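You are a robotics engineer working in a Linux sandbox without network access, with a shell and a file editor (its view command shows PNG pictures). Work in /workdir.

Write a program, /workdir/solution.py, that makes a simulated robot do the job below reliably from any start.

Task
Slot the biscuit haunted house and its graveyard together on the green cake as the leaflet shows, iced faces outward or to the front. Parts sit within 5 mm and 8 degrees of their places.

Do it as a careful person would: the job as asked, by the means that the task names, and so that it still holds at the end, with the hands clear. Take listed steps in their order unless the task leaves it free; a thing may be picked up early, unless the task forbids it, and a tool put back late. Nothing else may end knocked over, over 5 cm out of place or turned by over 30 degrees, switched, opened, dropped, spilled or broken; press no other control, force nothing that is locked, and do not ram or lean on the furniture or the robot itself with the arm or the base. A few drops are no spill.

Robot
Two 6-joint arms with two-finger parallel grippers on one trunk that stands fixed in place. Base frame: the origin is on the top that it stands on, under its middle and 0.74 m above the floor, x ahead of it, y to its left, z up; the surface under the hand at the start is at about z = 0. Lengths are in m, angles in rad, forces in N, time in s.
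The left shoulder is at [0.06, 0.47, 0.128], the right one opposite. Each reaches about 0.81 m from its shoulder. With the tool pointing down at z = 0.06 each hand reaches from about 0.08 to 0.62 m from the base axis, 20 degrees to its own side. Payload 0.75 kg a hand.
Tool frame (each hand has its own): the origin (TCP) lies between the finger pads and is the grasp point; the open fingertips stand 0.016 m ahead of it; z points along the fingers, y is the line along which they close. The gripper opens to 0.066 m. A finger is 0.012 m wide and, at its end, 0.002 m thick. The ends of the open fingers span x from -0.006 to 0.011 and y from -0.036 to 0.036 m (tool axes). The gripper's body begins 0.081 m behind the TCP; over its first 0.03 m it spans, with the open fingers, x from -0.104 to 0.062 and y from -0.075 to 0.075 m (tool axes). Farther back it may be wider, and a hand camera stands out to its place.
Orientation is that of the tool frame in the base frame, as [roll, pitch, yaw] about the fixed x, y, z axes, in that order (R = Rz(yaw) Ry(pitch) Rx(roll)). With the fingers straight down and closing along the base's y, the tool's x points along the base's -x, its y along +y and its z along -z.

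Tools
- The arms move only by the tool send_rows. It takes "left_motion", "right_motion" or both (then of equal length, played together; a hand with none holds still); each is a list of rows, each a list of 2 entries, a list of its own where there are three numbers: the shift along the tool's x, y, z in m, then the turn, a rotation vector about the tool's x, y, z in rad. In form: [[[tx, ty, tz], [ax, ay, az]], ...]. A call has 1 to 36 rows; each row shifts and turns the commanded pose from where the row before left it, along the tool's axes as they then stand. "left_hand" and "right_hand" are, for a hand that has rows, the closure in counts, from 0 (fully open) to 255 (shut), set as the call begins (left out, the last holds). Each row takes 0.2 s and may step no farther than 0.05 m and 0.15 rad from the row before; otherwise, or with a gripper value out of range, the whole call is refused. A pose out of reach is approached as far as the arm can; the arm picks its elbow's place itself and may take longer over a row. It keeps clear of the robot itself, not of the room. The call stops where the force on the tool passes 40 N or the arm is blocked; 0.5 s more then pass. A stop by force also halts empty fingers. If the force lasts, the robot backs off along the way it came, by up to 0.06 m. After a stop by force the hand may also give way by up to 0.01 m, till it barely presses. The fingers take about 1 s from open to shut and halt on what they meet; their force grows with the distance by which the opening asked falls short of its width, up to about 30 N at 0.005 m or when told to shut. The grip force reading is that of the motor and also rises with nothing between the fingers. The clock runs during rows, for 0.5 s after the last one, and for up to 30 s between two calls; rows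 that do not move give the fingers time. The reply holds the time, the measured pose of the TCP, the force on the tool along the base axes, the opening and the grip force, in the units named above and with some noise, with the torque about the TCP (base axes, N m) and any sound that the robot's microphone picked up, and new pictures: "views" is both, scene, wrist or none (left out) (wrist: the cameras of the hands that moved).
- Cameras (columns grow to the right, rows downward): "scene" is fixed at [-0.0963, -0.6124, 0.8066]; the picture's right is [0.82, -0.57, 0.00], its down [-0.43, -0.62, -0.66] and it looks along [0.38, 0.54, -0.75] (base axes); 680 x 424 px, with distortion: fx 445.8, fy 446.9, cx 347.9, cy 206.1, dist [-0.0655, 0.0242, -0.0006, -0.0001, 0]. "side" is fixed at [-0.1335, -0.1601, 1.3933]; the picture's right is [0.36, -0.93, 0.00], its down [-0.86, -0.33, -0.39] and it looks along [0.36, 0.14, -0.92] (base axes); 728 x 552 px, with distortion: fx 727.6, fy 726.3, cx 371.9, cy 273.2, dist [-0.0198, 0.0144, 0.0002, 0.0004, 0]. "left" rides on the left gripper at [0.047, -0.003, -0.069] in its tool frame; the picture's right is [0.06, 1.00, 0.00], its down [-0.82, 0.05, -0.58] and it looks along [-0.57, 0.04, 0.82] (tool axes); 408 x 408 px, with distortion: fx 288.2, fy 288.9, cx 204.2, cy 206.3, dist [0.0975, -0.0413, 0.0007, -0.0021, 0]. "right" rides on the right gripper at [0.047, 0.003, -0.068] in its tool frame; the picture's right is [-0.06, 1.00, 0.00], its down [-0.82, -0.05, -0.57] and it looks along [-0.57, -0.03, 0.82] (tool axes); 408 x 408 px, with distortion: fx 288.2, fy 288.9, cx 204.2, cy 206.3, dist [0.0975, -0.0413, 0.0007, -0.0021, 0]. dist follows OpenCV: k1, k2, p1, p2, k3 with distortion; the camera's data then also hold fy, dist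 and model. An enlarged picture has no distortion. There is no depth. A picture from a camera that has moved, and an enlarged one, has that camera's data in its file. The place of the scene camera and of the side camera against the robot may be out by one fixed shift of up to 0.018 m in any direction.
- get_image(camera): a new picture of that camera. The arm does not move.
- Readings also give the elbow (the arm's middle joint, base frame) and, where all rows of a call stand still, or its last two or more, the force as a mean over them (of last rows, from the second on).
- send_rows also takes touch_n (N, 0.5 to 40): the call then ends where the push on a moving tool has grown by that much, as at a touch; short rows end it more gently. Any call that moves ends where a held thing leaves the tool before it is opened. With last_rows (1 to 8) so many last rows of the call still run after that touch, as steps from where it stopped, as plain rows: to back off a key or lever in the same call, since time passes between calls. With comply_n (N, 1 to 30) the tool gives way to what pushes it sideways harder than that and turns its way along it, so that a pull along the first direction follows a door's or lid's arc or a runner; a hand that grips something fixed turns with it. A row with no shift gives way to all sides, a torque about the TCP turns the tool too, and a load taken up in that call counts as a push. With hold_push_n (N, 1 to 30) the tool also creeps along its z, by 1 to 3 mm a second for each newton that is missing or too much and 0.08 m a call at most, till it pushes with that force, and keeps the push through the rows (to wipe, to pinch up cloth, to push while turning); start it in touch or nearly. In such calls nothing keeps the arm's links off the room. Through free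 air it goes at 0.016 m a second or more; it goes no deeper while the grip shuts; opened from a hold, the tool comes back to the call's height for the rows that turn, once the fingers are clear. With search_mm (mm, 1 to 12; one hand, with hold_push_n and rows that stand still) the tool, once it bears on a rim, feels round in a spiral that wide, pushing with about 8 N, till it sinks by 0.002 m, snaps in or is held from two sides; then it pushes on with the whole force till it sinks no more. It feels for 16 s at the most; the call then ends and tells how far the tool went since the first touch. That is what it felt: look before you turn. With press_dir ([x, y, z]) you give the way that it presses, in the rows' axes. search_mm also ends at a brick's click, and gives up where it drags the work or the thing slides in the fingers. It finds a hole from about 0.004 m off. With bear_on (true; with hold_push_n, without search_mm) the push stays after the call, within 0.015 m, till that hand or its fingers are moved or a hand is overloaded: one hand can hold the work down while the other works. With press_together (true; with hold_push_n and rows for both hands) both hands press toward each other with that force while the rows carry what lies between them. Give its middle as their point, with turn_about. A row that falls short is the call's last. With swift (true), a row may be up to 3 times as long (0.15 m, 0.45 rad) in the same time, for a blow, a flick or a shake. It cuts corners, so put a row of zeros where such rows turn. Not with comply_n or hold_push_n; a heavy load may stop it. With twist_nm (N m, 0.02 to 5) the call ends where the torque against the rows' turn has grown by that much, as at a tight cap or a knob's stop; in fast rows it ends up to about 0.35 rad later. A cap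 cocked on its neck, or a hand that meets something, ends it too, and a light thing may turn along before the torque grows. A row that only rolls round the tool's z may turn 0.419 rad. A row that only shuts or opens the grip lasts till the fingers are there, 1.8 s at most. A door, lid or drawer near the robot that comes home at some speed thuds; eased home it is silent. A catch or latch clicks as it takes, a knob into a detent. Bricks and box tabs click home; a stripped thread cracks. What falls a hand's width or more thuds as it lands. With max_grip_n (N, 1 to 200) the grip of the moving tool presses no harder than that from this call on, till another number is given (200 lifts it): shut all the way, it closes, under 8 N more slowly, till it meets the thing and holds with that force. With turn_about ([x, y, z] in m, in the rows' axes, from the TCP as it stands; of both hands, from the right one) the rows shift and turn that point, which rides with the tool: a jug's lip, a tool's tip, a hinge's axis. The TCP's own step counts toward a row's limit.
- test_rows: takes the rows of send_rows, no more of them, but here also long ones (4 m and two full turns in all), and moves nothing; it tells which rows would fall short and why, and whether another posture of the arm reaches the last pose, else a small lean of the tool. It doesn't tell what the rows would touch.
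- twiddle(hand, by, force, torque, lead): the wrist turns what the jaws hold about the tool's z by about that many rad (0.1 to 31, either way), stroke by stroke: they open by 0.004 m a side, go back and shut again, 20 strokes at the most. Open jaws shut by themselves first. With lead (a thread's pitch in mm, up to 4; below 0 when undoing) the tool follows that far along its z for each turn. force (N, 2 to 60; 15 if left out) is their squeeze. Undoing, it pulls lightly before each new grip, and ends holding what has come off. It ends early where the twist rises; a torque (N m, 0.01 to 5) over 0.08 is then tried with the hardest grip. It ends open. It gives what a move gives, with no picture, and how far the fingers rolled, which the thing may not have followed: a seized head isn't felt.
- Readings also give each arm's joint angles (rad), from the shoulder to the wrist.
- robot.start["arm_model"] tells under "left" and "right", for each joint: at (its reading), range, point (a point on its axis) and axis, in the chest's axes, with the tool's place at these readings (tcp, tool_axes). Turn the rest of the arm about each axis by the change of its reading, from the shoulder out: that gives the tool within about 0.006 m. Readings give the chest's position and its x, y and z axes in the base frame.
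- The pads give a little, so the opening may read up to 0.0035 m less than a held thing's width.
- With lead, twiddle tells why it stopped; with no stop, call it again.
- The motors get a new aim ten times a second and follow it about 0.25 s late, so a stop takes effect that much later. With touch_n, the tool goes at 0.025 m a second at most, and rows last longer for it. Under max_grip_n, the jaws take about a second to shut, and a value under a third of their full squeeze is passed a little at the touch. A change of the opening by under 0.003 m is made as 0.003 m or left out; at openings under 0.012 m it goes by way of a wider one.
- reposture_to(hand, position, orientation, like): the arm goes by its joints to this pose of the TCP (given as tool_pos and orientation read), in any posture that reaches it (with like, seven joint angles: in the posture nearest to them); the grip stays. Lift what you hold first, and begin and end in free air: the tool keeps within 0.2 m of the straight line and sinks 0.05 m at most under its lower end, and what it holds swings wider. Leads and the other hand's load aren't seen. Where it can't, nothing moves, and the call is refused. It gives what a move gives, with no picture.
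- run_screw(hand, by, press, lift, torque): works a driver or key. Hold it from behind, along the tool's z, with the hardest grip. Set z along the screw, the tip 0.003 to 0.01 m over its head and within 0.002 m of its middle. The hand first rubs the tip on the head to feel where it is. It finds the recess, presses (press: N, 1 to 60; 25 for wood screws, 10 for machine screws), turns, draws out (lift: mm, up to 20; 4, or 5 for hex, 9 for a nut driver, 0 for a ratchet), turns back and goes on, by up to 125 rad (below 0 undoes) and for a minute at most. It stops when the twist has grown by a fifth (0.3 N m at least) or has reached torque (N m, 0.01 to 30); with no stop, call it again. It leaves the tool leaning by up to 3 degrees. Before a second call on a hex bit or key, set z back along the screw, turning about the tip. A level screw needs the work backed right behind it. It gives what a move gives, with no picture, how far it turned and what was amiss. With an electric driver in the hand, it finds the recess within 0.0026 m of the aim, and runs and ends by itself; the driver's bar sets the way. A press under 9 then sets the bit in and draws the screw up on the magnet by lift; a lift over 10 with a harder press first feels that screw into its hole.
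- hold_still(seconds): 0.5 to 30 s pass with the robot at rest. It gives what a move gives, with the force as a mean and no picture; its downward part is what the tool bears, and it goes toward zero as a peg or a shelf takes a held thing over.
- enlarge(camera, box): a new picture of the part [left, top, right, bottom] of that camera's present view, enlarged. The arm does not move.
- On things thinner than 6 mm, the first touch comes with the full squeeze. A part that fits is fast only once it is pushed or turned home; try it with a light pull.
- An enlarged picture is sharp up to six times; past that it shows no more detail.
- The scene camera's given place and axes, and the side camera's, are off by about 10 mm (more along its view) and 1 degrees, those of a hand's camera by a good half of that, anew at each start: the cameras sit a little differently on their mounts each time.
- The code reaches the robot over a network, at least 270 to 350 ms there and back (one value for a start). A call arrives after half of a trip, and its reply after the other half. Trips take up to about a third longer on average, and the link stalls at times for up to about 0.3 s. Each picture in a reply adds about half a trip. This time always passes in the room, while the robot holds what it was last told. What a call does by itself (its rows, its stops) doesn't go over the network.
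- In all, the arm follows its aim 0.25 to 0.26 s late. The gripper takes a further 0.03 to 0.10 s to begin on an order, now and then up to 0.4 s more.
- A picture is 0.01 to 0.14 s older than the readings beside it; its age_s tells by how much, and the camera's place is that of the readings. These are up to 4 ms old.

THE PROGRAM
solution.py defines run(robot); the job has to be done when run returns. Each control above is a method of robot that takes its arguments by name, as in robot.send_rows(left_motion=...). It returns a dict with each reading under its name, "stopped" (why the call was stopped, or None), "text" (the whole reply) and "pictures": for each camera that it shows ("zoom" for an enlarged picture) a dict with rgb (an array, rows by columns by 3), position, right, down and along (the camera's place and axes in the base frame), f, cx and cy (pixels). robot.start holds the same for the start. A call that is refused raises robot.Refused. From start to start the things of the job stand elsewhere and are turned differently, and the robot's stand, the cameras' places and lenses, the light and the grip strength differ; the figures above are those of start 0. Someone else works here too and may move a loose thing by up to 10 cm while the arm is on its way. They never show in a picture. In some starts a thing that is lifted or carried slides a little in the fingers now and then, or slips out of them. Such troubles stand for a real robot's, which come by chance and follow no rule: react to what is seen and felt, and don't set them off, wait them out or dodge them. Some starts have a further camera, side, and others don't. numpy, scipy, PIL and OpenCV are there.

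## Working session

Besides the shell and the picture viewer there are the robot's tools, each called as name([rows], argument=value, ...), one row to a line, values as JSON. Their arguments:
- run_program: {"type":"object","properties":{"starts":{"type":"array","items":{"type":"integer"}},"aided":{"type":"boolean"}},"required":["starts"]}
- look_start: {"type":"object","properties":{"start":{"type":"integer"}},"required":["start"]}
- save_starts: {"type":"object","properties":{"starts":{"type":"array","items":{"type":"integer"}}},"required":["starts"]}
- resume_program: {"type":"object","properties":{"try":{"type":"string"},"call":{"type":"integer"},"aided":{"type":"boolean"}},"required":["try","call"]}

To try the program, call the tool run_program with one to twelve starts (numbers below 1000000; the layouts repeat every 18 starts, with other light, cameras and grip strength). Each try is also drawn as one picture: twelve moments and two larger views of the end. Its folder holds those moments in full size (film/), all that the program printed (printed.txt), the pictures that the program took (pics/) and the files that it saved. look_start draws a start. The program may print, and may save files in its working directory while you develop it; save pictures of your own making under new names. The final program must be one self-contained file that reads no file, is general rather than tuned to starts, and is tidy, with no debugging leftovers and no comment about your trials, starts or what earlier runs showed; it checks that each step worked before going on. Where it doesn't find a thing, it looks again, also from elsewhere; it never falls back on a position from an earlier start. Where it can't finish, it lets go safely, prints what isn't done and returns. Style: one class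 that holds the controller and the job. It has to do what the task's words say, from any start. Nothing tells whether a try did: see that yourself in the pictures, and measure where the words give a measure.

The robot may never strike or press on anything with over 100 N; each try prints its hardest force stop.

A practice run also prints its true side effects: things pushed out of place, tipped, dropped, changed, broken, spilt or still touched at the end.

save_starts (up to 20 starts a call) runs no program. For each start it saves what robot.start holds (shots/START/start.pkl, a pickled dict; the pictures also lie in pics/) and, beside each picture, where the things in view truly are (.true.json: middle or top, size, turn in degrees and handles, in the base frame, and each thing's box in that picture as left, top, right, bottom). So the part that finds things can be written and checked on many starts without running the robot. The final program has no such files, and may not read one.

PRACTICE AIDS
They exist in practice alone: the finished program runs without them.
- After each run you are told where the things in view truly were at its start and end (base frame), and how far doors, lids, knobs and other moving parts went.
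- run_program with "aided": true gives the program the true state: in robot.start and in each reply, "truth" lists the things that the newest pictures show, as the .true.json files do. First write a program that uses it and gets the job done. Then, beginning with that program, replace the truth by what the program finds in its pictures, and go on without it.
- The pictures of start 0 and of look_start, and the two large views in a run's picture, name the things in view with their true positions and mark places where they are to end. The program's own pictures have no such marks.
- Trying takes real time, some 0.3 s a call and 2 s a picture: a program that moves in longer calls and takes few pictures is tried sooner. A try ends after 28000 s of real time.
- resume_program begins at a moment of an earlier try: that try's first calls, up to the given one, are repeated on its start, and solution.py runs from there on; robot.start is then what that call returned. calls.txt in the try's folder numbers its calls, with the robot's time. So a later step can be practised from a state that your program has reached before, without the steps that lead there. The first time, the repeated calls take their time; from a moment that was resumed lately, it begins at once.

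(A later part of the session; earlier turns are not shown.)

```bash
cd /workdir/dev; cat src/b_shapes.py src/c_vision.py src/e_hand.py
```

```text
# ---------------------------------------------------------------- shapes
# A shape is an outline in its own x-y plane, given a thickness along its z. A solid is a pair of
# a shape and its pose. What moves is also stood in for by balls: rows of centre and radius.

def rectangle(x0, x1, y0, y1, radius=0.0):
    """An anticlockwise outline, with round corners if a radius is given."""
    if not radius:
        return np.array([(x0, y0), (x1, y0), (x1, y1), (x0, y1)], float)
    centres = rectangle(x0 + radius, x1 - radius, y0 + radius, y1 - radius)
    angles = (np.arange(4)[:, None] + 2 + np.linspace(0, 1, 6)) * math.pi / 2
    return (centres[:, None] + radius * np.stack([np.cos(angles), np.sin(angles)], -1)).reshape(-1, 2)


def circle(x, y, radius, corners=16):
    angles = np.arange(corners) * 2 * math.pi / corners
    return np.c_[x + radius * np.cos(angles), y + radius * np.sin(angles)]


def mirrored(half):
    """The whole outline from its right half, which runs upward."""
    half = np.array(half, float)
    return np.vstack([half, half[half[:, 0] != 0][::-1] * (-1, 1)])


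def along(outline, spacing):
    """Points spread along the sides of an outline, and the direction of each."""
    points, ways = [], []
    for a, b in zip(outline, np.roll(outline, -1, axis=0)):
        count = max(1, round(length(b - a) / spacing))
        points += [a + (b - a) * (k + 0.5) / count for k in range(count)]
        ways += [unit(b - a)] * count
    return np.array(points), np.array(ways)


def rim(outline, z, slopes, spacing=4.0, crease=1.0, contour=1.0):
    """Edge samples round an outline (mm) at the height z. Each row holds the point, the edge's
    direction, the normals of the two faces that meet there (slopes: degrees from z outward),
    and how plainly the edge shows as a crease between them and as a contour."""
    points, ways = along(outline, spacing)
    one = np.ones(len(points))
    outward = np.c_[ways[:, 1], -ways[:, 0], 0 * one]
    normals = [math.cos(a * DEG) * Z + math.sin(a * DEG) * outward for a in slopes]
    return np.c_[points * MM, z * MM * one, ways, 0 * one, *normals, crease * one, contour * one]


def prism(outline, low, high, edges=None):
    """A shape from an outline and its reach along z, all in mm."""
    cell = max(0.5, np.ptp(outline, axis=0).max() / 400)
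    corner = outline.min(axis=0) - 60
    size = np.ceil((outline.max(axis=0) + 60 - corner) / cell).astype(int)
    solid = np.zeros(size[::-1], np.uint8)
    cv2.fillPoly(solid, [np.round((outline - corner) / cell * 16).astype(np.int32)], 1, shift=4)
    outside = cv2.distanceTransform(1 - solid, cv2.DIST_L2, cv2.DIST_MASK_PRECISE)
    inside = cv2.distanceTransform(solid, cv2.DIST_L2, cv2.DIST_MASK_PRECISE)
    box = np.array([[*outline.min(axis=0), low], [*outline.max(axis=0), high]]) * MM
    return Record(outline=outline * MM, box=box, middle=box.mean(axis=0), edges=edges, round=False,
                  field=(outside - np.maximum(inside - 1, 0)) * cell * MM, corner=corner * MM, cell=cell * MM)


def block(x0, x1, y0, y1, z0, z1):
    return prism(rectangle(x0, x1, y0, y1), z0, z1)


def balls_of(shape, size, extra=0.0):
    """Balls of about this size (mm) that fill a block, each grown by the extra."""
    counts = np.maximum(np.round((shape.box[1] - shape.box[0]) / (size * MM)), 1).astype(int)
    cell = (shape.box[1] - shape.box[0]) / counts
    centres = shape.box[0] + (np.indices(counts).reshape(3, -1).T + 0.5) * cell
    return np.c_[centres, np.full(len(centres), 0.36 * length(cell) + extra * MM)]


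def moved_balls(T, balls):
    centres = apply(T, balls[:, :3])
    return np.concatenate([centres, np.broadcast_to(balls[:, 3:], centres.shape[:-1] + (1,))], -1)


def from_outline(shape, points):
    """Signed distance of points from the outline, in the shape's x-y plane."""
    rows, columns = shape.field.shape
    u, v = [(points[..., k] - shape.corner[k]) / shape.cell for k in (0, 1)]
    column, row = np.clip(u, 0, columns - 1), np.clip(v, 0, rows - 1)
    near = shape.field[(row + 0.5).astype(int), (column + 0.5).astype(int)]
    return near + np.hypot(u - column, v - row) * shape.cell


def room_of(balls, solids, enough=0.04):
    """For each set in a stack of balls, its least distance from the solids, up to enough."""
    least = np.full(len(balls), enough)
    if not len(balls):
        return least
    reach = balls[..., 3].max() + enough
    low, high = balls[..., :3].min(axis=(0, 1)), balls[..., :3].max(axis=(0, 1))
    flat = balls.reshape(-1, 4)
    for shape, T in solids:
        middle, half = apply(T, shape.middle), abs(T[:3, :3]) @ (shape.box[1] - shape.middle) + reach
        if np.any(middle - half > high) or np.any(middle + half < low):
            continue
        near = np.flatnonzero(abs(flat[:, 0] - middle[0]) < half[0])
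        for k in (2, 1):
            near = near[abs(flat[near, k] - middle[k]) < half[k]]
        local = (flat[near, :3] - T[:3, 3]) @ T[:3, :3]
        side = from_outline(shape, local)
        deep = np.maximum(shape.box[0, 2] - local[:, 2], local[:, 2] - shape.box[1, 2])
        gap = np.where((side > 0) & (deep > 0), np.hypot(side, deep), np.maximum(side, deep))
        np.minimum.at(least, near // balls.shape[1], gap - flat[near, 3])
    return least


def hidden(solids, eye, points, grow=0.0):
    """Which points lie behind one of the solids, seen from the eye (or each from its own)."""
    result = np.zeros(len(points), bool)
    for shape, T in solids:
        start = (points - T[:3, 3]) @ T[:3, :3]
        ray = (eye - points) @ T[:3, :3] + 1e-12
        a, b = (shape.box[0] - grow - start) / ray, (shape.box[1] + grow - start) / ray
        enter = np.maximum(np.minimum(a, b).max(axis=1), 0)
        leave = np.minimum(np.maximum(a, b).min(axis=1), 1)
        hit = np.flatnonzero((leave > enter) & ~result)
        if len(hit):
            t = enter[hit, None] + (leave - enter)[hit, None] * np.linspace(0, 1, 14)
            inside = from_outline(shape, start[hit, None] + t[..., None] * ray[hit, None])
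            result[hit] = inside.min(axis=1) < grow
    return result


# ---------------------------------------------------------------- pictures

EDGE_NOISE, EDGE_SAMPLES = 0.6, 40
TABLE_X, TABLE_Y = (-0.1, 0.75), (-0.75, 0.75)


def make_view(picture):
    """A picture with its lens and the camera's pose, as they are given."""
    u, _, v = np.linalg.svd(np.array([picture["right"], picture["down"], picture["along"]]).T)
    return Record(rgb=np.asarray(picture["rgb"], np.float32), pose=pose(picture["position"], u @ v), vague=[],
                  focal=np.array([picture["f"], picture.get("fy", picture["f"])]),
                  centre=np.array([picture["cx"], picture["cy"]]) - 0.5,
                  dist=np.array(picture.get("dist", np.zeros(5)), float))


def project(view, points):
    local = (points - view.pose[:3, 3]) @ view.pose[:3, :3]
    depth = np.maximum(local[..., 2], 1e-3)
    x, y = local[..., 0] / depth, local[..., 1] / depth
    if view.dist.any():
        k1, k2, p1, p2 = view.dist[:4]
        r2 = np.minimum(x * x + y * y, 1.5)
        radial = 1 + r2 * (k1 + k2 * r2)
        x, y = (x * radial + 2 * p1 * x * y + p2 * (r2 + 2 * x * x),
                y * radial + 2 * p2 * x * y + p1 * (r2 + 2 * y * y))
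    return np.stack([x, y], -1) * view.focal + view.centre


def rays(view, pixels):
    """The directions in which the camera sees these pixels."""
    K = np.array([[view.focal[0], 0, view.centre[0]], [0, view.focal[1], view.centre[1]], [0, 0, 1]])
    flat = cv2.undistortPoints(np.array(pixels, float).reshape(-1, 1, 2), K, view.dist)[:, 0]
    return unit(np.c_[flat, np.ones(len(flat))] @ view.pose[:3, :3].T)


def in_picture(view, pixels, border=3):
    return ((pixels > border) & (pixels < np.array(view.rgb.shape[1::-1]) - 1 - border)).all(axis=-1)


def sample(image, pixels, border=cv2.BORDER_REPLICATE):
    """The image's values at a two-dimensional array of pixel places."""
    return cv2.remap(image, pixels.astype(np.float32), None, cv2.INTER_LINEAR, borderMode=border)


def greenness(rgb):
    return (rgb[..., 1] - 0.25 * rgb[..., 0] - 0.75 * rgb[..., 2]) / (rgb.sum(axis=-1) / 3 + 30) \
        - 1.5 * np.maximum(rgb[..., 0] - rgb[..., 1], 0) / (rgb.sum(axis=-1) / 3 + 30)


def from_above(view, image, height, cell=4 * MM):
    """The image laid on the level plane at this height; rows run along x, columns along y."""
    x, y = np.meshgrid(np.arange(*TABLE_X, cell), np.arange(*TABLE_Y, cell), indexing="ij")
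    ground = np.stack([x, y, np.full_like(x, height)], -1)
    return sample(image, project(view, ground), cv2.BORDER_CONSTANT), ground


def match_slab(mask, ground, shape, yaws):
    """The level pose at which a slab's top best covers the mask, with a bare band round it."""
    cell = ground[1, 0, 0] - ground[0, 0, 0]
    half = int(np.linalg.norm(shape.outline, axis=1).max() / cell) + 8
    steps = np.arange(-half, half + 1) * cell
    around = np.stack([*np.meshgrid(steps, steps, indexing="ij"), np.zeros((len(steps),) * 2)], -1)
    best = (-np.inf, None)
    for yaw in yaws:
        edge = from_outline(shape, around @ about(Z, yaw))
        stencil = ((edge < 0) - 1.0 * ((edge > 4 * MM) & (edge < 20 * MM))) / (edge < 0).sum()
        score = cv2.filter2D(mask, -1, stencil.astype(np.float32), borderType=cv2.BORDER_CONSTANT)
        spot = np.unravel_index(score.argmax(), score.shape)
        if score[spot] > best[0]:
            best = (score[spot], flat_pose(*ground[spot], yaw))
    return best


# ---------------------------------------------------------------- fitting edges

def facing_edges(shape, eye):
    """Rows of point, direction and weight for the edges that face an eye in the shape's frame."""
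    edges = shape.edges
    sight = unit(eye - edges[:, :3])
    if shape.round:
        keep = abs((edges[:, 3:] * sight).sum(axis=1)) < 0.045
        return np.c_[edges[:, :3], unit(np.cross(edges[:, 3:], sight)), np.ones(len(edges))][keep]
    one, other = (edges[:, 6:9] * sight).sum(axis=1), (edges[:, 9:12] * sight).sum(axis=1)
    weight = np.where(np.minimum(one, other) < 0, edges[:, 13], edges[:, 12])
    keep = (np.maximum(one, other) > 0.05) & (weight > 0) & (abs((edges[:, 3:6] * sight).sum(axis=1)) < 0.97)
    return np.c_[edges[:, :6], weight][keep]


def visible_edges(view, members, T, solids=()):
    """The edge samples of some solids that the camera should see, in the frame T: points,
    directions, weights. Other solids hide what is behind them, the view's vague ones with a margin."""
    eye, rows = view.pose[:3, 3], []
    for shape, U in members:
        edges = facing_edges(shape, apply(invert(U), eye))
        rows.append(np.c_[apply(U, edges[:, :3]), edges[:, 3:6] @ U[:3, :3].T, edges[:, 6]])
    edges = np.vstack(rows)
    edges = edges[in_picture(view, project(view, edges[:, :3]))]
    edges = edges[~hidden(solids, eye, edges[:, :3], -0.7 * MM)]
    edges = edges[~hidden(view.vague, eye, edges[:, :3], 1.5 * MM)]
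    return apply(invert(T), edges[:, :3]), edges[:, 3:6] @ T[:3, :3], edges[:, 6]


def edge_normals(view, points, ways):
    """Where edge samples fall in the picture, and the normal of each there."""
    pixels = project(view, points)
    tangent = unit(project(view, points + 1e-4 * ways) - pixels)
    return pixels, np.c_[-tangent[:, 1], tangent[:, 0]]


def stressed(rgb):
    """Colours, with their hue counting for more than their brightness."""
    return 1.6 * rgb - rgb.mean(axis=-1, keepdims=True)


def tones(view):
    """The picture on a scale where a step counts alike in light and in shade."""
    if not hasattr(view, "tones"):
        view.tones = stressed(np.log(view.rgb + 25)).astype(np.float32)
    return view.tones


def edge_maps(view, blur):
    """For each of eight directions, how clearly an edge with that normal passes each pixel."""
    image = cv2.GaussianBlur(tones(view), (0, 0), 0.9)
    gx, gy = [np.atleast_3d(cv2.Sobel(image, cv2.CV_32F, 1 - k, k, scale=1 / 8)) for k in (0, 1)]
    xx, xy, yy = (gx * gx).sum(axis=2), (gx * gy).sum(axis=2), (gy * gy).sum(axis=2)
    total = xx + yy + 1e-9
    maps = []
    for angle in np.arange(8) * math.pi / 8:
        c, s = math.cos(angle), math.sin(angle)
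        share = (c * c * xx + 2 * c * s * xy + s * s * yy) / total
        maps.append(cv2.GaussianBlur((share * share) ** 2 * total / (total + 0.03 ** 2), (0, 0), blur))
    return np.array(maps)


def search(sights, poses, shifts, blur):
    """The best of all poses, each moved by all shifts. A sight is a view and edge samples."""
    score = np.zeros((len(poses), len(shifts)))
    for view, edges in sights:
        maps, every = edge_maps(view, blur), max(1, len(edges[0]) // 100)
        points, ways, weight = [a[::every] for a in edges]
        for k, T in enumerate(poses if len(points) else ()):
            placed = apply(T, points)
            _, normal = edge_normals(view, placed, ways @ T[:3, :3].T)
            bins = np.round(np.arctan2(normal[:, 1], normal[:, 0]) * 8 / math.pi).astype(int) % 8
            pixels = project(view, placed + shifts[:, None])
            inside = in_picture(view, pixels, 0)
            pixels = (pixels * inside[..., None] + 0.5).astype(int)
            score[k] += (maps[bins, pixels[..., 1], pixels[..., 0]] * inside) @ weight * every
    k, n = np.unravel_index(score.argmax(), score.shape)
    return shifted(poses[k], shifts[n])


def grid(*spans):
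    """All sums of one multiple of each step; a span is (step vector, multiples either way)."""
    points = np.zeros((1, 3))
    for step, count in spans:
        points = (points[:, None] + np.arange(-count, count + 1)[:, None] * step).reshape(-1, 3)
    return points


def nearest_edges(view, pixels, normal, reach):
    """How far along each normal the picture's edge lies (pixels), and how strong it is."""
    steps = np.arange(-reach - 1.5, reach + 1.51, 0.5)
    tangent = normal[:, ::-1] * (1, -1)
    line = pixels[:, None] + steps[:, None] * normal[:, None]
    profile = sum(sample(view.rgb, line + k * tangent[:, None]) for k in (-1, 0, 1)) / 3
    change = profile[:, 2:] - profile[:, :-2]
    level = profile[:, 1:-1] + 25
    slope, contrast = length(stressed(change)), length(stressed(change / level))[:, 1:-1]
    before, here, after = slope[:, :-2], slope[:, 1:-1], slope[:, 2:]
    steps = steps[2:-2]
    peaks = (here >= before) & (here >= after)
    pick = np.argmax(peaks * contrast / (contrast + 0.1) * np.exp(-0.5 * (steps / reach) ** 2), axis=1)
    a, b, c, strength, found = [v[np.arange(len(pick)), pick] for v in (before, here, after, contrast, peaks)]
    return steps[pick] + 0.25 * (a - c) / np.minimum(a - 2 * b + c, -1e-9) * found, strength * found


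def refine(sights, T, spread, reaches=(5, 4, 3, 2, 2), prior=None):
    """Moves a shape's pose till its edges lie on those of the pictures. A sight is (view, edge
    samples); spread is how far the pose may be from the prior, along and about its own axes.
    Gives the pose, the share of the edges found, and the information about the pose."""
    prior = T if prior is None else prior
    stiffness = np.diag(1 / np.asarray(spread, float) ** 2)
    sights = [(view, edges) for view, edges in sights if len(edges[0]) >= 4]
    if not sights:
        return Record(pose=T, support=0.0, count=0, information=np.zeros((6, 6)))
    for reach in reaches:
        rows = []
        for view, (points, ways, weight) in sights:
            pixels, normal = edge_normals(view, apply(T, points), ways @ T[:3, :3].T)
            offset, strength = nearest_edges(view, pixels, normal, reach)
            slopes = [((project(view, apply(T @ twist(1e-5 * e), points)) - pixels) * normal).sum(axis=1)
                      for e in np.eye(6)]
            clear = strength ** 2 / (strength ** 2 + 0.03 ** 2) * in_picture(view, pixels)
            worth = np.full(len(clear), min(1, EDGE_SAMPLES / weight.sum()) / EDGE_NOISE ** 2)
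            rows.append(np.c_[np.array(slopes).T / 1e-5, offset, weight, clear, worth])
        J, (offset, weight, clear, worth) = np.vstack(rows)[:, :6], np.vstack(rows)[:, 6:].T
        drift, step = untwist(invert(prior) @ T), np.zeros(6)
        for scale in (reach / 2, reach / 3, reach / 4, reach / 4):
            trust = weight * clear * worth / (1 + ((offset - J @ step) / scale) ** 2) ** 2
            information = J.T @ (trust[:, None] * J)
            step = np.linalg.solve(information + stiffness, J.T @ (trust * offset) - stiffness @ drift)
        T = T @ twist(step)
    support = weight @ (clear * (abs(offset - J @ step) < 1.0)) / weight.sum()
    return Record(pose=T, support=support, count=len(weight), information=information)


# ---------------------------------------------------------------- the robot's own shape (mm)

PINCH = np.array([4.5, 0, 14]) * MM
WIDE_OPEN = 66 * MM
BESIDE_BISCUIT, RUN_UP, PINCH_STROKE = 8.0 * MM, 10.6 * MM, 4.2 * MM
GENTLE_GRIP, SURE_GRIP = 4, 1.6
SWING_LIMIT = 1.2e-4
HANDOVER_COST = 5
HAND_BLOCKS = [block(-22, 23, -76, 76, -101, -70), block(22, 65, -12, 12, -93, -70),
               block(-112, -39, -28, 28, -140, -92), block(-39, 33, -32, 32, -230, -84)]
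FINGER_BLOCKS = [block(-2, 11, 0, 4, 12, 17.5), block(-4, 13, 0, 8, 3, 12), block(-9, 15, 1, 13, -8, 3),
                 block(-15, 19, 2, 20, -26, -8), block(-26, 28, 2, 26, -72, -26)]
UPPER_BLOCKS = [block(-22, 22, -25, 25, 0, 315), block(-10, 90, -35, 35, 270, 330)]
FOREARM_BLOCKS = [block(-22, 22, -25, 25, 0, 150), block(-32, 32, -36, 36, 150, 310)]
PEDESTAL = [prism(circle(0, 0, 112, 8), -128, -95), prism(circle(0, 0, 72, 8), -95, 35),
            block(-205, 0, -45, 45, -128, -80)]
POLE = [(prism(circle(5, 0, 55), 0, 75), HERE), (block(-25, 25, -25, 25, 0, 700), pose(0.02 * X) @ spin(Y, -0.32)),
        (block(-190, -50, -70, 70, 590, 740), HERE)]
MIRROR = np.diag([1.0, -1.0, 1.0, 1.0])

HAND_BALLS = np.vstack([balls_of(b, size, 5) for b, size in zip(HAND_BLOCKS, (27, 23, 26, 36))])
JUTTING_BALLS = np.vstack([balls_of(b, 27) for b in HAND_BLOCKS[:3]])
FINGER_BALLS = np.vstack([balls_of(b, size) for b, size in zip(FINGER_BLOCKS, (4.5, 8, 12, 17, 23))])
UPPER_BALLS = np.vstack([balls_of(b, size, 2) for b, size in zip(UPPER_BLOCKS, (45, 33))])[3:]
FOREARM_BALLS = np.vstack([balls_of(b, size, 3) for b, size in zip(FOREARM_BLOCKS, (45, 55))])


def finger_poses(gap):
    return [side @ pose(gap / 2 * Y) for side in (HERE, MIRROR)]


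def finger_solids(T, gap):
    return [(b, T @ F) for b in FINGER_BLOCKS for F in finger_poses(gap)]


def hand_solids(T, gap):
    return [(b, T) for b in HAND_BLOCKS] + finger_solids(T, gap)


def hand_balls(gap):
    return np.vstack([HAND_BALLS] + [moved_balls(F, FINGER_BALLS) for F in finger_poses(gap)])


def random_grips(shape, random):
    """Tool poses, in a part's frame, that pinch its faces from all sides, and the cost of each."""
    count = 500 if shape.round else 24000
    widest = 1.3 * SWING_LIMIT / shape.area
    points = random.uniform(*np.clip(shape.box, (-widest, 0, 0), (widest, 1, 0)), (count, 3))
    base = spin(X, 90 * DEG) @ spin(Z, math.pi * random.integers(0, 2, count)) @ pose(-PINCH)
    grips = spin(Z, random.uniform(-math.pi, math.pi, count)) @ base
    if shape.round:
        return pose(shape.centre) @ spin(Y, random.uniform(0, 2 * math.pi, count)) @ grips @ pose(2 * MM * Z), np.zeros(count)
    grips = pose(points) @ grips
    pad = apply(grips, PINCH + np.array([(0, 0, 0), (-4, 0, 2), (4, 0, 2)]) * MM)
    depth = -from_outline(shape, pad)
    keep = (depth[:, 0] > 3 * MM) & (depth.min(axis=1) > 0)
    grips, depth = grips[keep][:12000], depth[keep][:12000]
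    keep = room_of(moved_balls(grips, HAND_BALLS), [(shape, HERE)], 5 * MM) > 2 * MM
    cost = short_of(depth, 7 * MM, 4 * MM).mean(axis=1) + (way_out(shape, grips) / 0.08) ** 2
    return grips[keep], cost[keep]


def way_out(shape, grips):
    """How far the tool has to draw back till its fingers are clear of the part."""
    local = apply(invert(grips), shape.balls[:, :3])
    deep = np.where(abs(local[..., 0]) < 35 * MM, shape.balls[:, 3] - local[..., 2], 0)
    return deep.max(axis=-1) + 32 * MM


def drawn_back(T, distance):
    return T @ pose(-np.multiply.outer(distance, Z))


def squared(grip):
    """The nearest grip in which the fingers lie flat on a biscuit's faces."""
    y, z = Z * np.sign(grip[2, 1]), unit(grip[:3, 2] * (1, 1, 0))
    return pose(apply(grip, PINCH) * (1, 1, 0), np.array([np.cross(y, z), y, z]).T) @ pose(-PINCH)


def lever(shape, T, grips):
    """The way from the pinch to the centre of mass, for a part at this pose."""
    return (T[..., :3, :3] @ (shape.centre - apply(grips, PINCH))[..., None])[..., 0]


def swing(shape, T, grips):
    """How hard a part's weight turns it between the fingers; at one, a light pinch still holds."""
    torque = np.cross(lever(shape, T, grips), Z) * shape.area
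    return abs((torque * (T @ grips)[..., :3, 1]).sum(axis=-1)) / SWING_LIMIT


def leverage(shape, T, grips):
    """The cost of a part's weight twisting it in the fingers."""
    arm, turning = lever(shape, T, grips), swing(shape, T, grips)
    cost = turning ** 2 + short_of(1.1, turning, 0.1) + (length(arm[..., :2]) / 0.05) ** 2
    return np.where(turning < 1.8, cost + short_of(-arm[..., 2], 0.01, 0.03), np.inf)
```

```bash
cd /workdir/dev; cat src/m_motion.py src/n_look.py
```

```text
class Builder:
    """Controls both arms and builds the house. A step that fails raises RuntimeError."""

    def __init__(self, robot):
        self.robot = robot
        self.random = np.random.default_rng(0)
        self.arms = self.left, self.right = [self.new_arm(name) for name in ("left", "right")]
        self.cake, self.scene, self.sightings = None, None, []
        self.racks = {}
        self.parts = [Record(kind=kind, shape=SHAPES[kind], rack=side, seat=standing(x, y, 6), pose=None, place=None)
                      for side, seats in SEATS.items() for kind, x, y in seats]
        self.parts.append(Record(kind="pumpkin", shape=SHAPES["pumpkin"], rack=None, pose=None, place=None))

    # ------------------------------------------------------------ arms: state

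    def new_arm(self, name):
        """An arm's state. Its errors are the joints' offsets, the camera's and the base's;
        its grip is the tool's pose in the frame of the part that it holds, its load."""
        start = self.robot.start
        shoulder = np.add(start["chest position"], start["arm_model"][name]["point"][1])
        side = np.sign(shoulder[1])
        arm = Record(name=name, side=side, shoulder=shoulder, errors=np.zeros(17), load=None, grip=None,
                     way_back=None,
                     signs=np.array([-side, 1, 1, -side, 1, -side]), lens=make_view(start["pictures"][name]))
        self.read(arm, start)
        arm.aim = arm.joints + give(arm.joints)[0]
        arm.mount = invert(shifted(chain(arm.joints)[0], shoulder)) @ arm.lens.pose
        return arm

    def read(self, arm, reply):
        """Takes the joint angles from a reply, sharpened by the finer reading of the tool."""
        q = np.delete(reply[arm.name + "_joint angles"], 2) * arm.signs
        T = shifted(chain(q)[0], arm.shoulder)
        R = Rotation.from_euler("xyz", reply[arm.name + "_orientation"]).as_matrix()
        miss = np.r_[reply[arm.name + "_tool_pos"] - T[:3, 3], turn_vector(R @ T[:3, :3].T)]
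        J, weight = jacobian(q), np.repeat([50.0, 0.4], 3)
        arm.joints = q + np.linalg.solve(J.T @ (weight[:, None] * J) + np.eye(6), J.T @ (weight * miss))
        arm.gap, arm.squeeze = reply[arm.name + "_finger_gap"], reply[arm.name + "_grasp_force"]

    def other(self, arm):
        return self.right if arm is self.left else self.left

    def base(self, arm):
        return pose(arm.shoulder) @ twist(np.r_[arm.errors[12:], 0])

    def frames(self, arm, q):
        """Where the upper arm, the forearm and the tool truly are at these joint readings."""
        return [self.base(arm) @ F for F in frames(q + arm.errors[:6])]

    def tool(self, arm, q=None):
        return self.frames(arm, arm.joints if q is None else q)[2]

    def mount(self, arm):
        return arm.mount @ twist(arm.errors[6:12])

    def joints(self, arm, T):
        """The joint readings at which the tool is truly at this pose."""
        return joints_for(invert(self.base(arm)) @ T) - arm.errors[:6]

    def holder(self, part):
        return next((arm for arm in self.arms if arm.load is part), None)

    def where(self, part):
        arm = self.holder(part)
        return self.tool(arm) @ invert(arm.grip) if arm else part.pose

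    # ------------------------------------------------------------ arms: moving

    def send(self, arm, aims, **options):
        """Sends rows that lead the arm's aim through these joint angles."""
        rows, reached, before = [], [], arm.aim
        for aim in aims:
            far, turned = apart(frames(before)[2], frames(aim)[2])
            steps = np.linspace(before, aim, 2 + int(max(far / 0.046, turned / 0.138)))
            poses = frames(steps)[2]
            rows += [untwist(step).round(7).reshape(2, 3).tolist() for step in invert(poses[:-1]) @ poses[1:]]
            reached += list(steps[1:])
            before = aim
        for first in range(0, len(rows), 36):
            reply = self.robot.send_rows(**{arm.name + "_motion": rows[first:first + 36]}, **options)
            for each in self.arms:
                self.read(each, reply)
            arm.aim = reached[min(first + 36, len(rows)) - 1]
            if reply["stopped"] or "out of reach" in reply["text"]:
                self.note("stop", arm.name, (reply["stopped"] or "reach")[:90], arm.gap * 1e3, arm.squeeze)
                arm.aim = arm.joints
                raise RuntimeError(f"the {arm.name} arm stopped: {reply['stopped'] or 'out of reach'}")

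    def follow(self, arm, path, **options):
        """Moves through joint angles, leading each joint by its sag and friction, then lets the
        aim rest where the joints hold still. What is missed corrects the reckoned aim."""
        aims, way, before = [], np.zeros(6), arm.joints
        for q in path:
            sag, friction = give(q)
            way = np.where(abs(q - before) > 1e-5, np.sign(q - before), way)
            aims.append(q + sag + way * friction)
            before = q
        self.send(arm, aims + [aims[-1]] * 2 + [path[-1] + sag], **options)
        arm.aim = arm.aim - 0.6 * (path[-1] - arm.joints)

    def slide(self, arm, *goals, step=0.015):
        """Moves the tool in straight lines through some poses."""
        path, start = [], self.tool(arm)
        for goal in goals:
            far, turned = apart(start, goal)
            count = 1 + int(1.8 * max(far / step, turned / (6 * step)))
            path += [self.joints(arm, blend(start, goal, t)) for t in eased(count)]
            start = goal
        if abs(np.diff([arm.joints] + path, axis=0)).max() > 0.5:
            raise RuntimeError(f"the {arm.name} arm cannot go straight there")
        self.follow(arm, path)

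    def settle(self, arm, goal, frame, within, tries=8):
        """Nudges the fewest joints, again and again, till a frame that rides with the tool is at
        its goal within so many mm along, and mrad about, its axes."""
        scale = np.array(within) * MM
        for attempt in range(tries + 1):
            F = self.tool(arm) @ frame
            miss = untwist(invert(F) @ goal @ frame) / scale
            if abs(miss).max() < 1 + 0.1 * attempt or attempt == tries:
                self.note("settled", arm.name, attempt, miss * within)
                return
            J = np.kron(np.eye(2), F[:3, :3].T) @ jacobian(arm.joints + arm.errors[:6], frame[:3, 3]) / scale[:, None]
            A = J * JOINT_SETS[:, None]
            nudges = np.linalg.solve(A.swapaxes(1, 2) @ A + 400 * np.eye(6), (miss @ A)[..., None])[..., 0]
            risk = JOINT_SETS @ (((J * NUDGE_NOISE) ** 2).sum(axis=0) + 1e-3)
            self.follow(arm, [arm.joints + nudges[np.argmin(length(miss - nudges @ J.T) ** 2 + risk)]])

    def stay(self, arm, rows=1, **options):
        """Rows that do not move. A flickering touch can stop them; the aim is then taken up again."""
        aim = arm.aim
        try:
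            self.send(arm, [aim] * rows, **options)
        except RuntimeError:
            self.send(arm, [aim] * 3)

    def ask_fingers(self, arm, gap, force=200):
        self.stay(arm, max_grip_n=force, **{arm.name + "_hand": int(round(255 * (1 - gap / WIDE_OPEN)))})

    def set_fingers(self, arm, gap):
        if abs(gap - arm.gap) > 3 * MM:
            self.ask_fingers(arm, gap)

    # ------------------------------------------------------------ arms: keeping clear

    def things(self, *without):
        """The solids of the job that no hand holds."""
        solids = [(CAKE, self.cake)] + [(RACK, T) for T in self.racks.values()]
        return solids + [(part.shape, part.pose) for part in self.parts if part.pose is not None
                         and not self.holder(part) and not any(part is other for other in without)]

    def surroundings(self, *without):
        """All that stands still. Till a rack is found, its whole side is kept clear of."""
        solids = self.things(*without) + [(shape, self.scene @ T) for shape, T in ROOM] + POLE
        return solids + [(RACK_ZONES[side], self.scene) for side in SEATS if side not in self.racks]

    def body(self, arm, q=None, gap=None):
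        """The solids of an arm, now or at these joint readings."""
        upper, fore, tool = self.frames(arm, arm.joints if q is None else q)
        return ([(b, upper) for b in UPPER_BLOCKS] + [(b, fore) for b in FOREARM_BLOCKS]
                + hand_solids(tool, arm.gap if gap is None else gap))

    def loaded_body(self, arm):
        return self.body(arm) + ([(arm.load.shape, self.where(arm.load))] if arm.load else [])

    def room(self, arm, q, solids, gap=None):
        """For a stack of joint readings, how far the arm is from the solids and from itself.
        Without a gap, the hand is as it is now, with its load."""
        upper, fore, tool = self.frames(arm, q)
        balls = hand_balls(arm.gap if gap is None else gap)
        if gap is None and arm.load:
            balls = np.vstack([balls, moved_balls(invert(arm.grip), arm.load.shape.balls)])
        hand = moved_balls(tool, balls)
        links = np.hstack([moved_balls(upper, UPPER_BALLS), moved_balls(fore, FOREARM_BALLS)])
        pedestals = [(b, pose(each.shoulder)) for b in PEDESTAL for each in self.arms]
        itself = np.minimum(
            room_of(moved_balls(invert(upper) @ tool, balls), [(b, HERE) for b in UPPER_BLOCKS], 0.02),
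            room_of(moved_balls(invert(fore) @ tool, JUTTING_BALLS), [(FOREARM_BLOCKS[1], HERE)], 0.02) + 5 * MM)
        return np.min([room_of(hand, solids + pedestals, 0.02), room_of(links, solids, 0.02), itself], axis=0)

    def strain(self, arm, stages, cost, gap, solids, least=2 * MM):
        """Adds to the costs of some choices what the postures and the tight spots of their tool
        poses cost, stage by stage; infinite where one is out of reach or too near something."""
        cost, q = np.array(cost, float), np.zeros((len(stages), len(cost), 6))
        spare, room = np.full((2, len(cost)), 1.0)
        left = np.flatnonzero(np.isfinite(cost))
        for k, poses in enumerate(stages):
            q[k, left] = self.joints(arm, poses[left])
            spare[left] = np.minimum(spare[left], spare_travel(q[k, left]))
            left = left[(spare[left] > 0.03) & (abs(q[k, left] - q[0, left]).max(axis=1) < 1.2)]
        for k in range(len(stages)):
            room[left] = np.minimum(room[left], self.room(arm, q[k, left], solids, gap))
            left = left[room[left] > least]
        total = np.full(len(cost), np.inf)
        total[left] = (cost + short_of(spare, 0.4, 0.25) + short_of(room, least + 7 * MM, 4 * MM))[left]
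        return total

    def route(self, arm, goal, margin, steady):
        """Corners of a free way to some joint angles, or None. Next to its ends the way may be
        as tight as they are. On a steady way the load does not swing."""
        solids = self.surroundings() + self.loaded_body(self.other(arm))
        nodes = np.array([arm.joints, goal])
        tight = self.room(arm, nodes, solids) - 1.5 * MM
        steady = steady and arm.load is not None and arm.load.shape.area > 0.003

        def turning(q):
            return swing(arm.load.shape, self.tool(arm, q) @ invert(arm.grip), arm.grip)

        def free(q):
            away = length((q[:, None] - nodes[:2]) * JOINT_TRAVEL)
            clear = self.room(arm, q, solids) > np.minimum((tight + 0.12 * away).min(axis=1), margin)
            return clear & (turning(q) < max(turning(nodes[:2]).max(), 1) + 0.3) if steady else clear

        known = {}
        for spread in (0, 0.03, 0.06, 0.1, 0.15, 0.2):
            if spread:
                share = np.clip(self.random.uniform(-0.3, 1.3, (250, 1)), 0, 1)
                q = arm.joints + share * (goal - arm.joints) + self.random.normal(0, 2 * spread, (250, 6)) * (0, 0, 0, 1, 1, 1)
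                tools = shifted(self.tool(arm, q), self.random.normal(spread * Z, 0.7 * spread, (250, 3)))
                if steady:
                    T = tools @ invert(arm.grip)
                    tools = pose(T[:, :3, 3], about(Z, yaw_of(T) + 90 * DEG)) @ UPRIGHT @ arm.grip
                q = self.joints(arm, tools)
                q = q[spare_travel(q) > 0.05]
                nodes = np.vstack([nodes, q[free(q)][:16]])
            ways = length((nodes[:, None] - nodes) * JOINT_TRAVEL)
            while True:
                costs = ways + 0.03
                for pair, is_free in known.items():
                    costs[pair] *= is_free
                totals, before = dijkstra(costs, indices=0, return_predecessors=True)
                if not np.isfinite(totals[1]):
                    break
                corners = [1]
                while corners[0]:
                    corners.insert(0, before[corners[0]])
                for a, b in zip(corners, corners[1:]):
                    if (a, b) not in known:
                        known[a, b] = free(np.linspace(nodes[a], nodes[b], 3 + int(ways[a, b] / 0.008))).all()
                    if not known[a, b]:
                        break
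                else:
                    return nodes[corners]
        return None

    def travel(self, arm, goal, make_room=True):
        """Moves to joint angles by a free way; the other arm makes room if it has to."""
        other = self.other(arm)
        crowded = make_room and self.room(arm, goal[None], self.loaded_body(other))[0] < 12 * MM
        corners = None if crowded else self.route(arm, goal, 14 * MM, True)
        if corners is None and make_room:
            self.park(other)
            corners = self.route(arm, goal, 14 * MM, True)
        if corners is None:
            corners = self.route(arm, goal, 6 * MM, False)
        if corners is None:
            raise RuntimeError(f"the {arm.name} arm has no free way")
        self.note("travel", arm.name, len(corners), self.tool(arm, goal)[:3, 3] * 1e3)
        path = []
        for start, end in zip(corners, corners[1:]):
            count = 2 + int(1.8 * max(length((end - start) * JOINT_TRAVEL) / 0.04, abs(end - start).max() / 0.14))
            path += [start + (end - start) * t for t in eased(count)]
        self.follow(arm, path)

    def park(self, arm):
        """Takes the arm to its own side, clear of the work."""
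        height = 0.33 if arm.load else 0.26
        T = pose((0.35, arm.side * 0.36, height), about(Y, 165 * DEG))
        if apart(T, self.tool(arm))[0] > 0.02:
            self.travel(arm, self.joints(arm, T), make_room=False)

    # ------------------------------------------------------------ looking

    def look(self, arm, around=None):
        """A picture from the hand's camera, enlarged round some points if they are given, with
        the camera's true pose."""
        box = None
        if around is not None:
            arm.lens.pose = self.tool(arm) @ self.mount(arm)
            pixels, width = project(arm.lens, around), arm.lens.rgb.shape[1]
            finest = width * arm.lens.focal[0] / (2500 * length(around.mean(axis=0) - arm.lens.pose[:3, 3]))
< truncated 64 characters >) / 2
            if half < 0.42 * width:
                middle = np.clip((pixels.min(axis=0) + pixels.max(axis=0)) / 2, half, width - half)
                box = [int(v) for v in (*(middle - half), *(middle + half))]
        if box:
            view = make_view(self.robot.enlarge(camera=arm.name, box=box)["pictures"]["zoom"])
        else:
            view = make_view(self.robot.get_image(camera=arm.name)["pictures"][arm.name])
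        arm.joints = joints_for(shifted(view.pose @ invert(arm.mount), -arm.shoulder))
        view.arm, view.joints, view.pose = arm, arm.joints, self.tool(arm) @ self.mount(arm)
        view.vague = finger_solids(self.tool(arm), arm.gap) + self.body(self.other(arm))
        return view

    def vantage(self, arm, points, solids, normal=None, facing=0.75, reach=(0.15, 0.34), steep=(12, 70), unlike=()):
        """Joint angles from which the hand's camera sees the first of some sets of points, and if
        it can the others. It faces them along their normal, and from another side than some eyes."""
        count, focus = 3000, np.vstack(points).mean(axis=0)
        rise, heading = self.random.uniform(*steep, count) * DEG, self.random.uniform(-math.pi, math.pi, count)
        distance = self.random.uniform(*reach, count)
        R = about(Z, heading) @ about(Y, 90 * DEG + rise) @ about(Z, self.random.uniform(-math.pi, math.pi, count))
        sight = R[..., 2]
        cameras = pose(focus - distance[:, None] * sight, R @ about(X, -14 * DEG))
        tools = cameras @ invert(self.mount(arm))
        cost = 0.6 * (distance / 0.2) ** 2
        if normal is not None:
            cost += short_of(abs(sight @ normal), facing, 0.22)
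        for eye in unlike:
            cost += short_of(length(sight - unit(focus - eye)), 0.9, 0.2)
        q = self.joints(arm, tools)
        cost += length((q - arm.joints) * JOINT_TRAVEL)
        cost[spare_travel(q) < 0.1] = np.inf
        cost[np.argsort(cost)[500:]] = np.inf
        cost = self.strain(arm, [tools], cost, WIDE_OPEN, solids, 11 * MM)
        best = np.argsort(cost)[:min(120, np.isfinite(cost).sum())]
        for k, group in enumerate(points):
            local = apply(invert(cameras[best]), group)
            x, y = local[..., 0] / local[..., 2], local[..., 1] / local[..., 2]
            seen = (abs(x) < 0.66) & (abs(y) < 0.66) & ((y < -0.2) | (abs(x) < 0.33))
            seen &= ~hidden(solids, np.repeat(cameras[best, :3, 3], len(group), axis=0),
                            np.tile(group, (len(best), 1)), -0.7 * MM).reshape(seen.shape)
            cost[best] += (2.5 if k else 7) * (1 - seen.mean(axis=1))
        if not len(best):
            raise RuntimeError(f"the {arm.name} camera cannot get a view")
        best = best[np.argmin(cost[best])]
        self.note("vantage", arm.name, cost[best], distance[best], round(rise[best] / DEG), round(heading[best] / DEG))
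        return q[best]

    def look_from(self, arm, q, around=None):
        self.set_fingers(arm, WIDE_OPEN)
        self.travel(arm, q, make_room=not self.other(arm).load)
        return self.look(arm, around)

    def two_looks(self, arm, points, solids, normal, **options):
        """Pictures of some sets of points from two sides. The hand stays where it faces them."""
        solids, around = self.surroundings() + solids, np.vstack(points)
        facing = self.vantage(arm, points, solids, normal, **options)
        eye = (self.tool(arm, facing) @ self.mount(arm))[:3, 3]
        aside = self.vantage(arm, points, solids, normal, facing=0.45, unlike=[eye], **options)
        return [self.look_from(arm, q, around) for q in (aside, facing)]

    def in_view(self):
        """All solids of the job that may hide one another."""
        return self.things() + [(arm.load.shape, self.where(arm.load)) for arm in self.arms if arm.load]

    def cake_sights(self, view, T):
        return [(view, visible_edges(view, [(CAKE, T)], T, self.in_view()[1:]))]

    def true_up(self, view):
        """Corrects a picture's pose by the cake's edges in it."""
        fit = refine(self.cake_sights(view, self.cake), self.cake, [0.7 * MM] * 3 + [0.002] * 3)
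        self.note("true up", view.arm.name, round(fit.support, 2), fit.count, untwist(invert(self.cake) @ fit.pose) * 1e3)
        view.pose = self.cake @ invert(fit.pose) @ view.pose
        return view

    def fit_part(self, part, views, T, spread, frame=None, prior=None):
        """Fits a part's pose to pictures, starting from T. It may differ from the prior by about the
        spread: mm along, and degrees about, the axes of a frame. Both are T if left out."""
        spread, frame = np.array(spread) * np.repeat([MM, DEG], 3), T if frame is None else frame
        inner, others = invert(frame) @ T, self.things(part)
        prior = frame if prior is None else prior @ invert(inner)

        def sights(F):
            solid = (part.shape, F @ inner)
            return [(view, visible_edges(view, [solid], F, others + [solid])) for view in views]

        def fitted(F):
            F = refine(sights(F), F, spread, (7, 5, 4, 3), prior).pose
            return refine(sights(F), F, spread, (3, 2, 2), prior)

        fits = [fitted(frame)]
        if fits[0].support < 0.72:
            size = length(np.cross(apply(inner, part.shape.balls[:, :3])[:, None], np.eye(3))).max(axis=0)
            turns = grid(*[(axis * 3 * MM / r, int(2.5 * s * r / (3 * MM))) for axis, r, s in zip(np.eye(3), size, spread[3:])])
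            shifts = grid(*[(axis * 2 * MM, int(2.5 * s / (2 * MM))) for axis, s in zip(frame[:3, :3].T, spread)])
            fits.append(fitted(search(sights(frame), [frame @ pose(R=turn(v)) for v in turns], shifts, 2.5)))
        fit = fits[-1] if fits[-1].support > fits[0].support + 0.03 else fits[0]
        self.note("fit", part.kind, [round(f.support, 2) for f in fits], fit.count, untwist(invert(frame) @ fit.pose) * np.repeat([1e3, 1 / DEG], 3))
        fit.pose = fit.pose @ inner
        self.keep("fit", views, part.kind, T, fit.pose, others)
        return fit

    # ------------------------------------------------------------ calibrating

    def calibrate(self):
        """Fits both arms' errors and the cake's pose to all sightings of the cake."""
        spread = np.r_[ARM_SPREAD, ARM_SPREAD, 0.1, 0.1, 0.002, 0.3]
        for _ in range(6):
            known = np.r_[self.left.errors, self.right.errors, 0, 0, self.cake[2, 3] - CAKE_TOP, 0]
            H, g = np.diag(spread ** -2.0), known / spread ** 2
            for seen in self.sightings:
                arm = seen.arm
                camera = self.tool(arm, seen.joints) @ self.mount(arm)
                miss = untwist(invert(self.cake @ seen.camera) @ camera)
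                to_camera = np.kron(np.eye(2), camera[:3, :3].T)
                J, first = np.zeros((6, 38)), 0 if arm is self.left else 17
                J[:, first:first + 6] = to_camera @ jacobian(seen.joints + arm.errors[:6], self.mount(arm)[:3, 3])
                J[:, first + 6:first + 12] = np.eye(6)
                J[:, first + 12:first + 17] = carried(invert(camera) @ pose(arm.shoulder))[:, :5]
                J[:, 34:] = -carried(invert(camera) @ self.cake)[:, [0, 1, 2, 5]]
                seen.misfit = math.sqrt(miss @ seen.weight @ miss / 6)
                weight = seen.weight / (1 + (seen.misfit / 2) ** 2)
                H, g = H + J.T @ weight @ J, g + J.T @ weight @ miss
            step = -np.linalg.solve(H, g)
            self.left.errors, self.right.errors = self.left.errors + step[:17], self.right.errors + step[17:34]
            self.scene = self.cake = self.cake @ flat_pose(*step[34:])

    def add_sighting(self, view, fit):
        """Keeps where a picture puts its camera relative to the cake, and how surely."""
        camera = invert(fit.pose) @ view.pose
        covariance = np.linalg.inv(carried(camera).T @ fit.information @ carried(camera)) + np.diag(VIEW_SPREAD ** 2)
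        if not self.sightings:
            self.cake = flat_pose(*fit.pose[:2, 3], CAKE_TOP, yaw_of(fit.pose))
        self.sightings.append(Record(arm=view.arm, joints=view.joints, camera=camera, weight=np.linalg.inv(covariance)))
        self.calibrate()

    def rough_cake(self, *views):
        """Where the green patch in some pictures puts the cake, or None."""
        masks, grounds = zip(*[from_above(view, np.float32(greenness(view.rgb) > 0.22), CAKE_TOP) for view in views])
        cover, T = match_slab(np.max(masks, axis=0), grounds[0], CAKE, np.arange(-30, 31, 3) * DEG)
        return T if cover > 0.25 else None

    def find_cake(self, view, near):
        """Fits the cake to a hand's picture, though the camera's pose is only roughly known."""
        poses = [near @ turned_at(CAKE_MIDDLE, flat_pose(0, 0, z, yaw))
                 for yaw in np.arange(-15, 16, 2.5) * DEG for z in (-0.02, 0, 0.02)]
        green = Record(**vars(view))
        green.tones = np.clip(greenness(view.rgb), 0, 0.4)
        T = search([(green, visible_edges(view, [(CAKE, near)], near))], poses,
                   grid((4 * MM * X, 15), (4 * MM * Y, 15)), 2.5)
        return self.fit_cake(view, T)

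    def fit_cake(self, view, near):
        """The cake's pose in a picture, or None."""
        T = near
        for reaches in ((9, 7, 5, 4, 3, 2), (3, 2, 2)):
            fit = refine(self.cake_sights(view, T), T, [0.02] * 3 + [0.1] * 3, reaches)
            T = fit.pose
        self.note("cake", view.arm.name, round(fit.support, 2), fit.count, untwist(invert(near) @ fit.pose) * 1e3)
        return fit if fit.support > 0.6 and fit.count > 120 else None

    def cake_view(self, arm, tried):
        """A posture that shows the cake from well above all things, unlike those tried."""
        count, target = 4000, apply(self.cake, CAKE_MIDDLE)
        rise, heading, roll = self.random.uniform((40, -90, -180), (85, 90, 180), (count, 3)).T * DEG
        R = about(Z, heading) @ about(Y, 90 * DEG + rise) @ about(Z, roll)
        tools = pose(target - self.random.uniform(0.27, 0.34, (count, 1)) * R[..., 2], R) @ invert(self.mount(arm))
        q, hand = self.joints(arm, tools), apply(tools, hand_balls(WIDE_OPEN)[:, :3])
        low, high = hand.min(axis=1), hand.max(axis=1)
        q = q[(spare_travel(q) > 0.15) & (abs(q[:, 3]) < 1.3) & (low[:, 2] > 0.21) & (low[:, 0] > 0.1)
              & (high[:, 0] < target[0] + 0.07) & (arm.side * tools[:, 1, 3] > -0.1)]
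        q = q[self.room(arm, q, self.surroundings() + self.body(self.other(arm))) >= 0.02]
        weights = np.array([3, 2, 2, 1.5, 1.5, 0.7])
        if not tried:
            return q[np.argmin(length((q - np.median(q, axis=0)) * weights))]
        return q[np.argmax(length((q[:, None] - np.array(tried)) * weights).min(axis=1))]

    def learn_arms(self):
        """Finds the cake and looks at it from many postures, till both arms are calibrated."""
        self.cake = self.rough_cake(*map(make_view, self.robot.start["pictures"].values()))
        if self.cake is None:
            self.cake = flat_pose(0.36, 0.1, CAKE_TOP, 0)
        self.scene = self.cake
        for arm in self.arms:
            self.park(arm)
        for arm in self.arms:
            tried, seen = [], 0
            while seen < 7:
                if len(tried) == 16:
                    raise RuntimeError("the cake is not to be seen")
                tried.append(self.cake_view(arm, tried))
                self.travel(arm, tried[-1])
                view = self.look(arm)
                near = self.cake if seen else self.rough_cake(view)
                fit = self.find_cake(view, near) if near is not None else None
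                if fit:
                    self.add_sighting(view, fit)
                    seen += 1
            self.note("errors", arm.errors * 1e3, self.cake[:3, 3] * 1e3, yaw_of(self.cake) / DEG, np.array([s.misfit for s in self.sightings]))
            self.park(arm)

    def hone(self, arm):
        """Sharpens an arm's calibration by looks at the cake from close by, all round."""
        for k in range(10):
            middle = apply(self.cake, CAKE_MIDDLE + self.random.uniform(-1, 1, 3) * (0.04, 0.06, 0))
            points, rise = middle + grid((0.04 * X, 1), (0.04 * Y, 1)) + 3 * MM * Z, (25, 45, 65)[k % 3]
            view = self.look_from(arm, self.vantage(arm, [points], self.surroundings(), about(Z, 2 * k) @ X,
                                                    steep=(rise - 8, rise + 8)))
            shifts = grid((1.3 * MM * view.pose[:3, 0], 7), (1.3 * MM * view.pose[:3, 1], 7))
            fit = self.fit_cake(view, search(self.cake_sights(view, self.cake), [self.cake], shifts, 1.6))
            if fit:
                self.add_sighting(view, fit)
        self.note("errors", arm.errors * 1e3, self.cake[:3, 3] * 1e3, yaw_of(self.cake) / DEG, np.array([s.misfit for s in self.sightings if s.arm is arm]))
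        self.park(arm)

    # ------------------------------------------------------------ finding things

    def rack_sights(self, side, view, T):
        members = [(RACK, T)] + [(part.shape, T @ part.seat) for part in self.parts if part.rack == side]
        return [(view, visible_edges(view, members, T, members))]

    def fit_rack(self, side, view, T, least):
        """Fits a rack with its parts to a picture, starting from T; whether it was there."""
        start = T
        for reaches in ((7, 5, 4, 3), (3, 2, 2)):
            fit = refine(self.rack_sights(side, view, T), T, (4 * MM, 4 * MM, 0.5 * MM, 0.001, 0.001, 0.02), reaches)
            T = flat_pose(*fit.pose[:2, 3], 0, yaw_of(fit.pose))
        self.note("rack", side, round(fit.support, 2), fit.count, untwist(invert(start) @ T) * 1e3)
        self.keep("rack", [view], side, start, T, [(RACK, T)] + [(p.shape, T @ p.seat) for p in self.parts if p.rack == side])
        if fit.support < least:
            return False
        self.racks[side] = T
        for part in self.parts:
            if part.rack == side:
                part.pose = T @ part.seat
        return True

    def find_rack(self, side):
        """Looks for the rack on one side of the cake."""
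        arm, eyes = self.left if side == "left" else self.right, []
        near = self.racks.get(side, self.scene @ pose((RACK_ZONES[side].middle - RACK.middle) * (1, 1, 0) - CAKE_TOP * Z))
        poses = [near @ turned_at(RACK.middle, spin(Z, yaw)) for yaw in np.arange(-30, 31, 2) * DEG]
        points = apply(near, RACK.middle + grid((0.06 * X, 2), (0.06 * Y, 2)) + 0.04 * Z)
        for _ in range(4):
            view = self.look_from(arm, self.vantage(arm, [points], self.surroundings(), reach=(0.3, 0.38),
                                                    steep=(50, 75), unlike=eyes))
            T = search(self.rack_sights(side, view, near), poses, grid((4 * MM * X, 27), (4 * MM * Y, 27)), 2.5)
            if self.fit_rack(side, view, T, 0.5):
                return
            eyes.append(view.pose[:3, 3])
        raise RuntimeError(f"the {side} rack is not to be seen")
```

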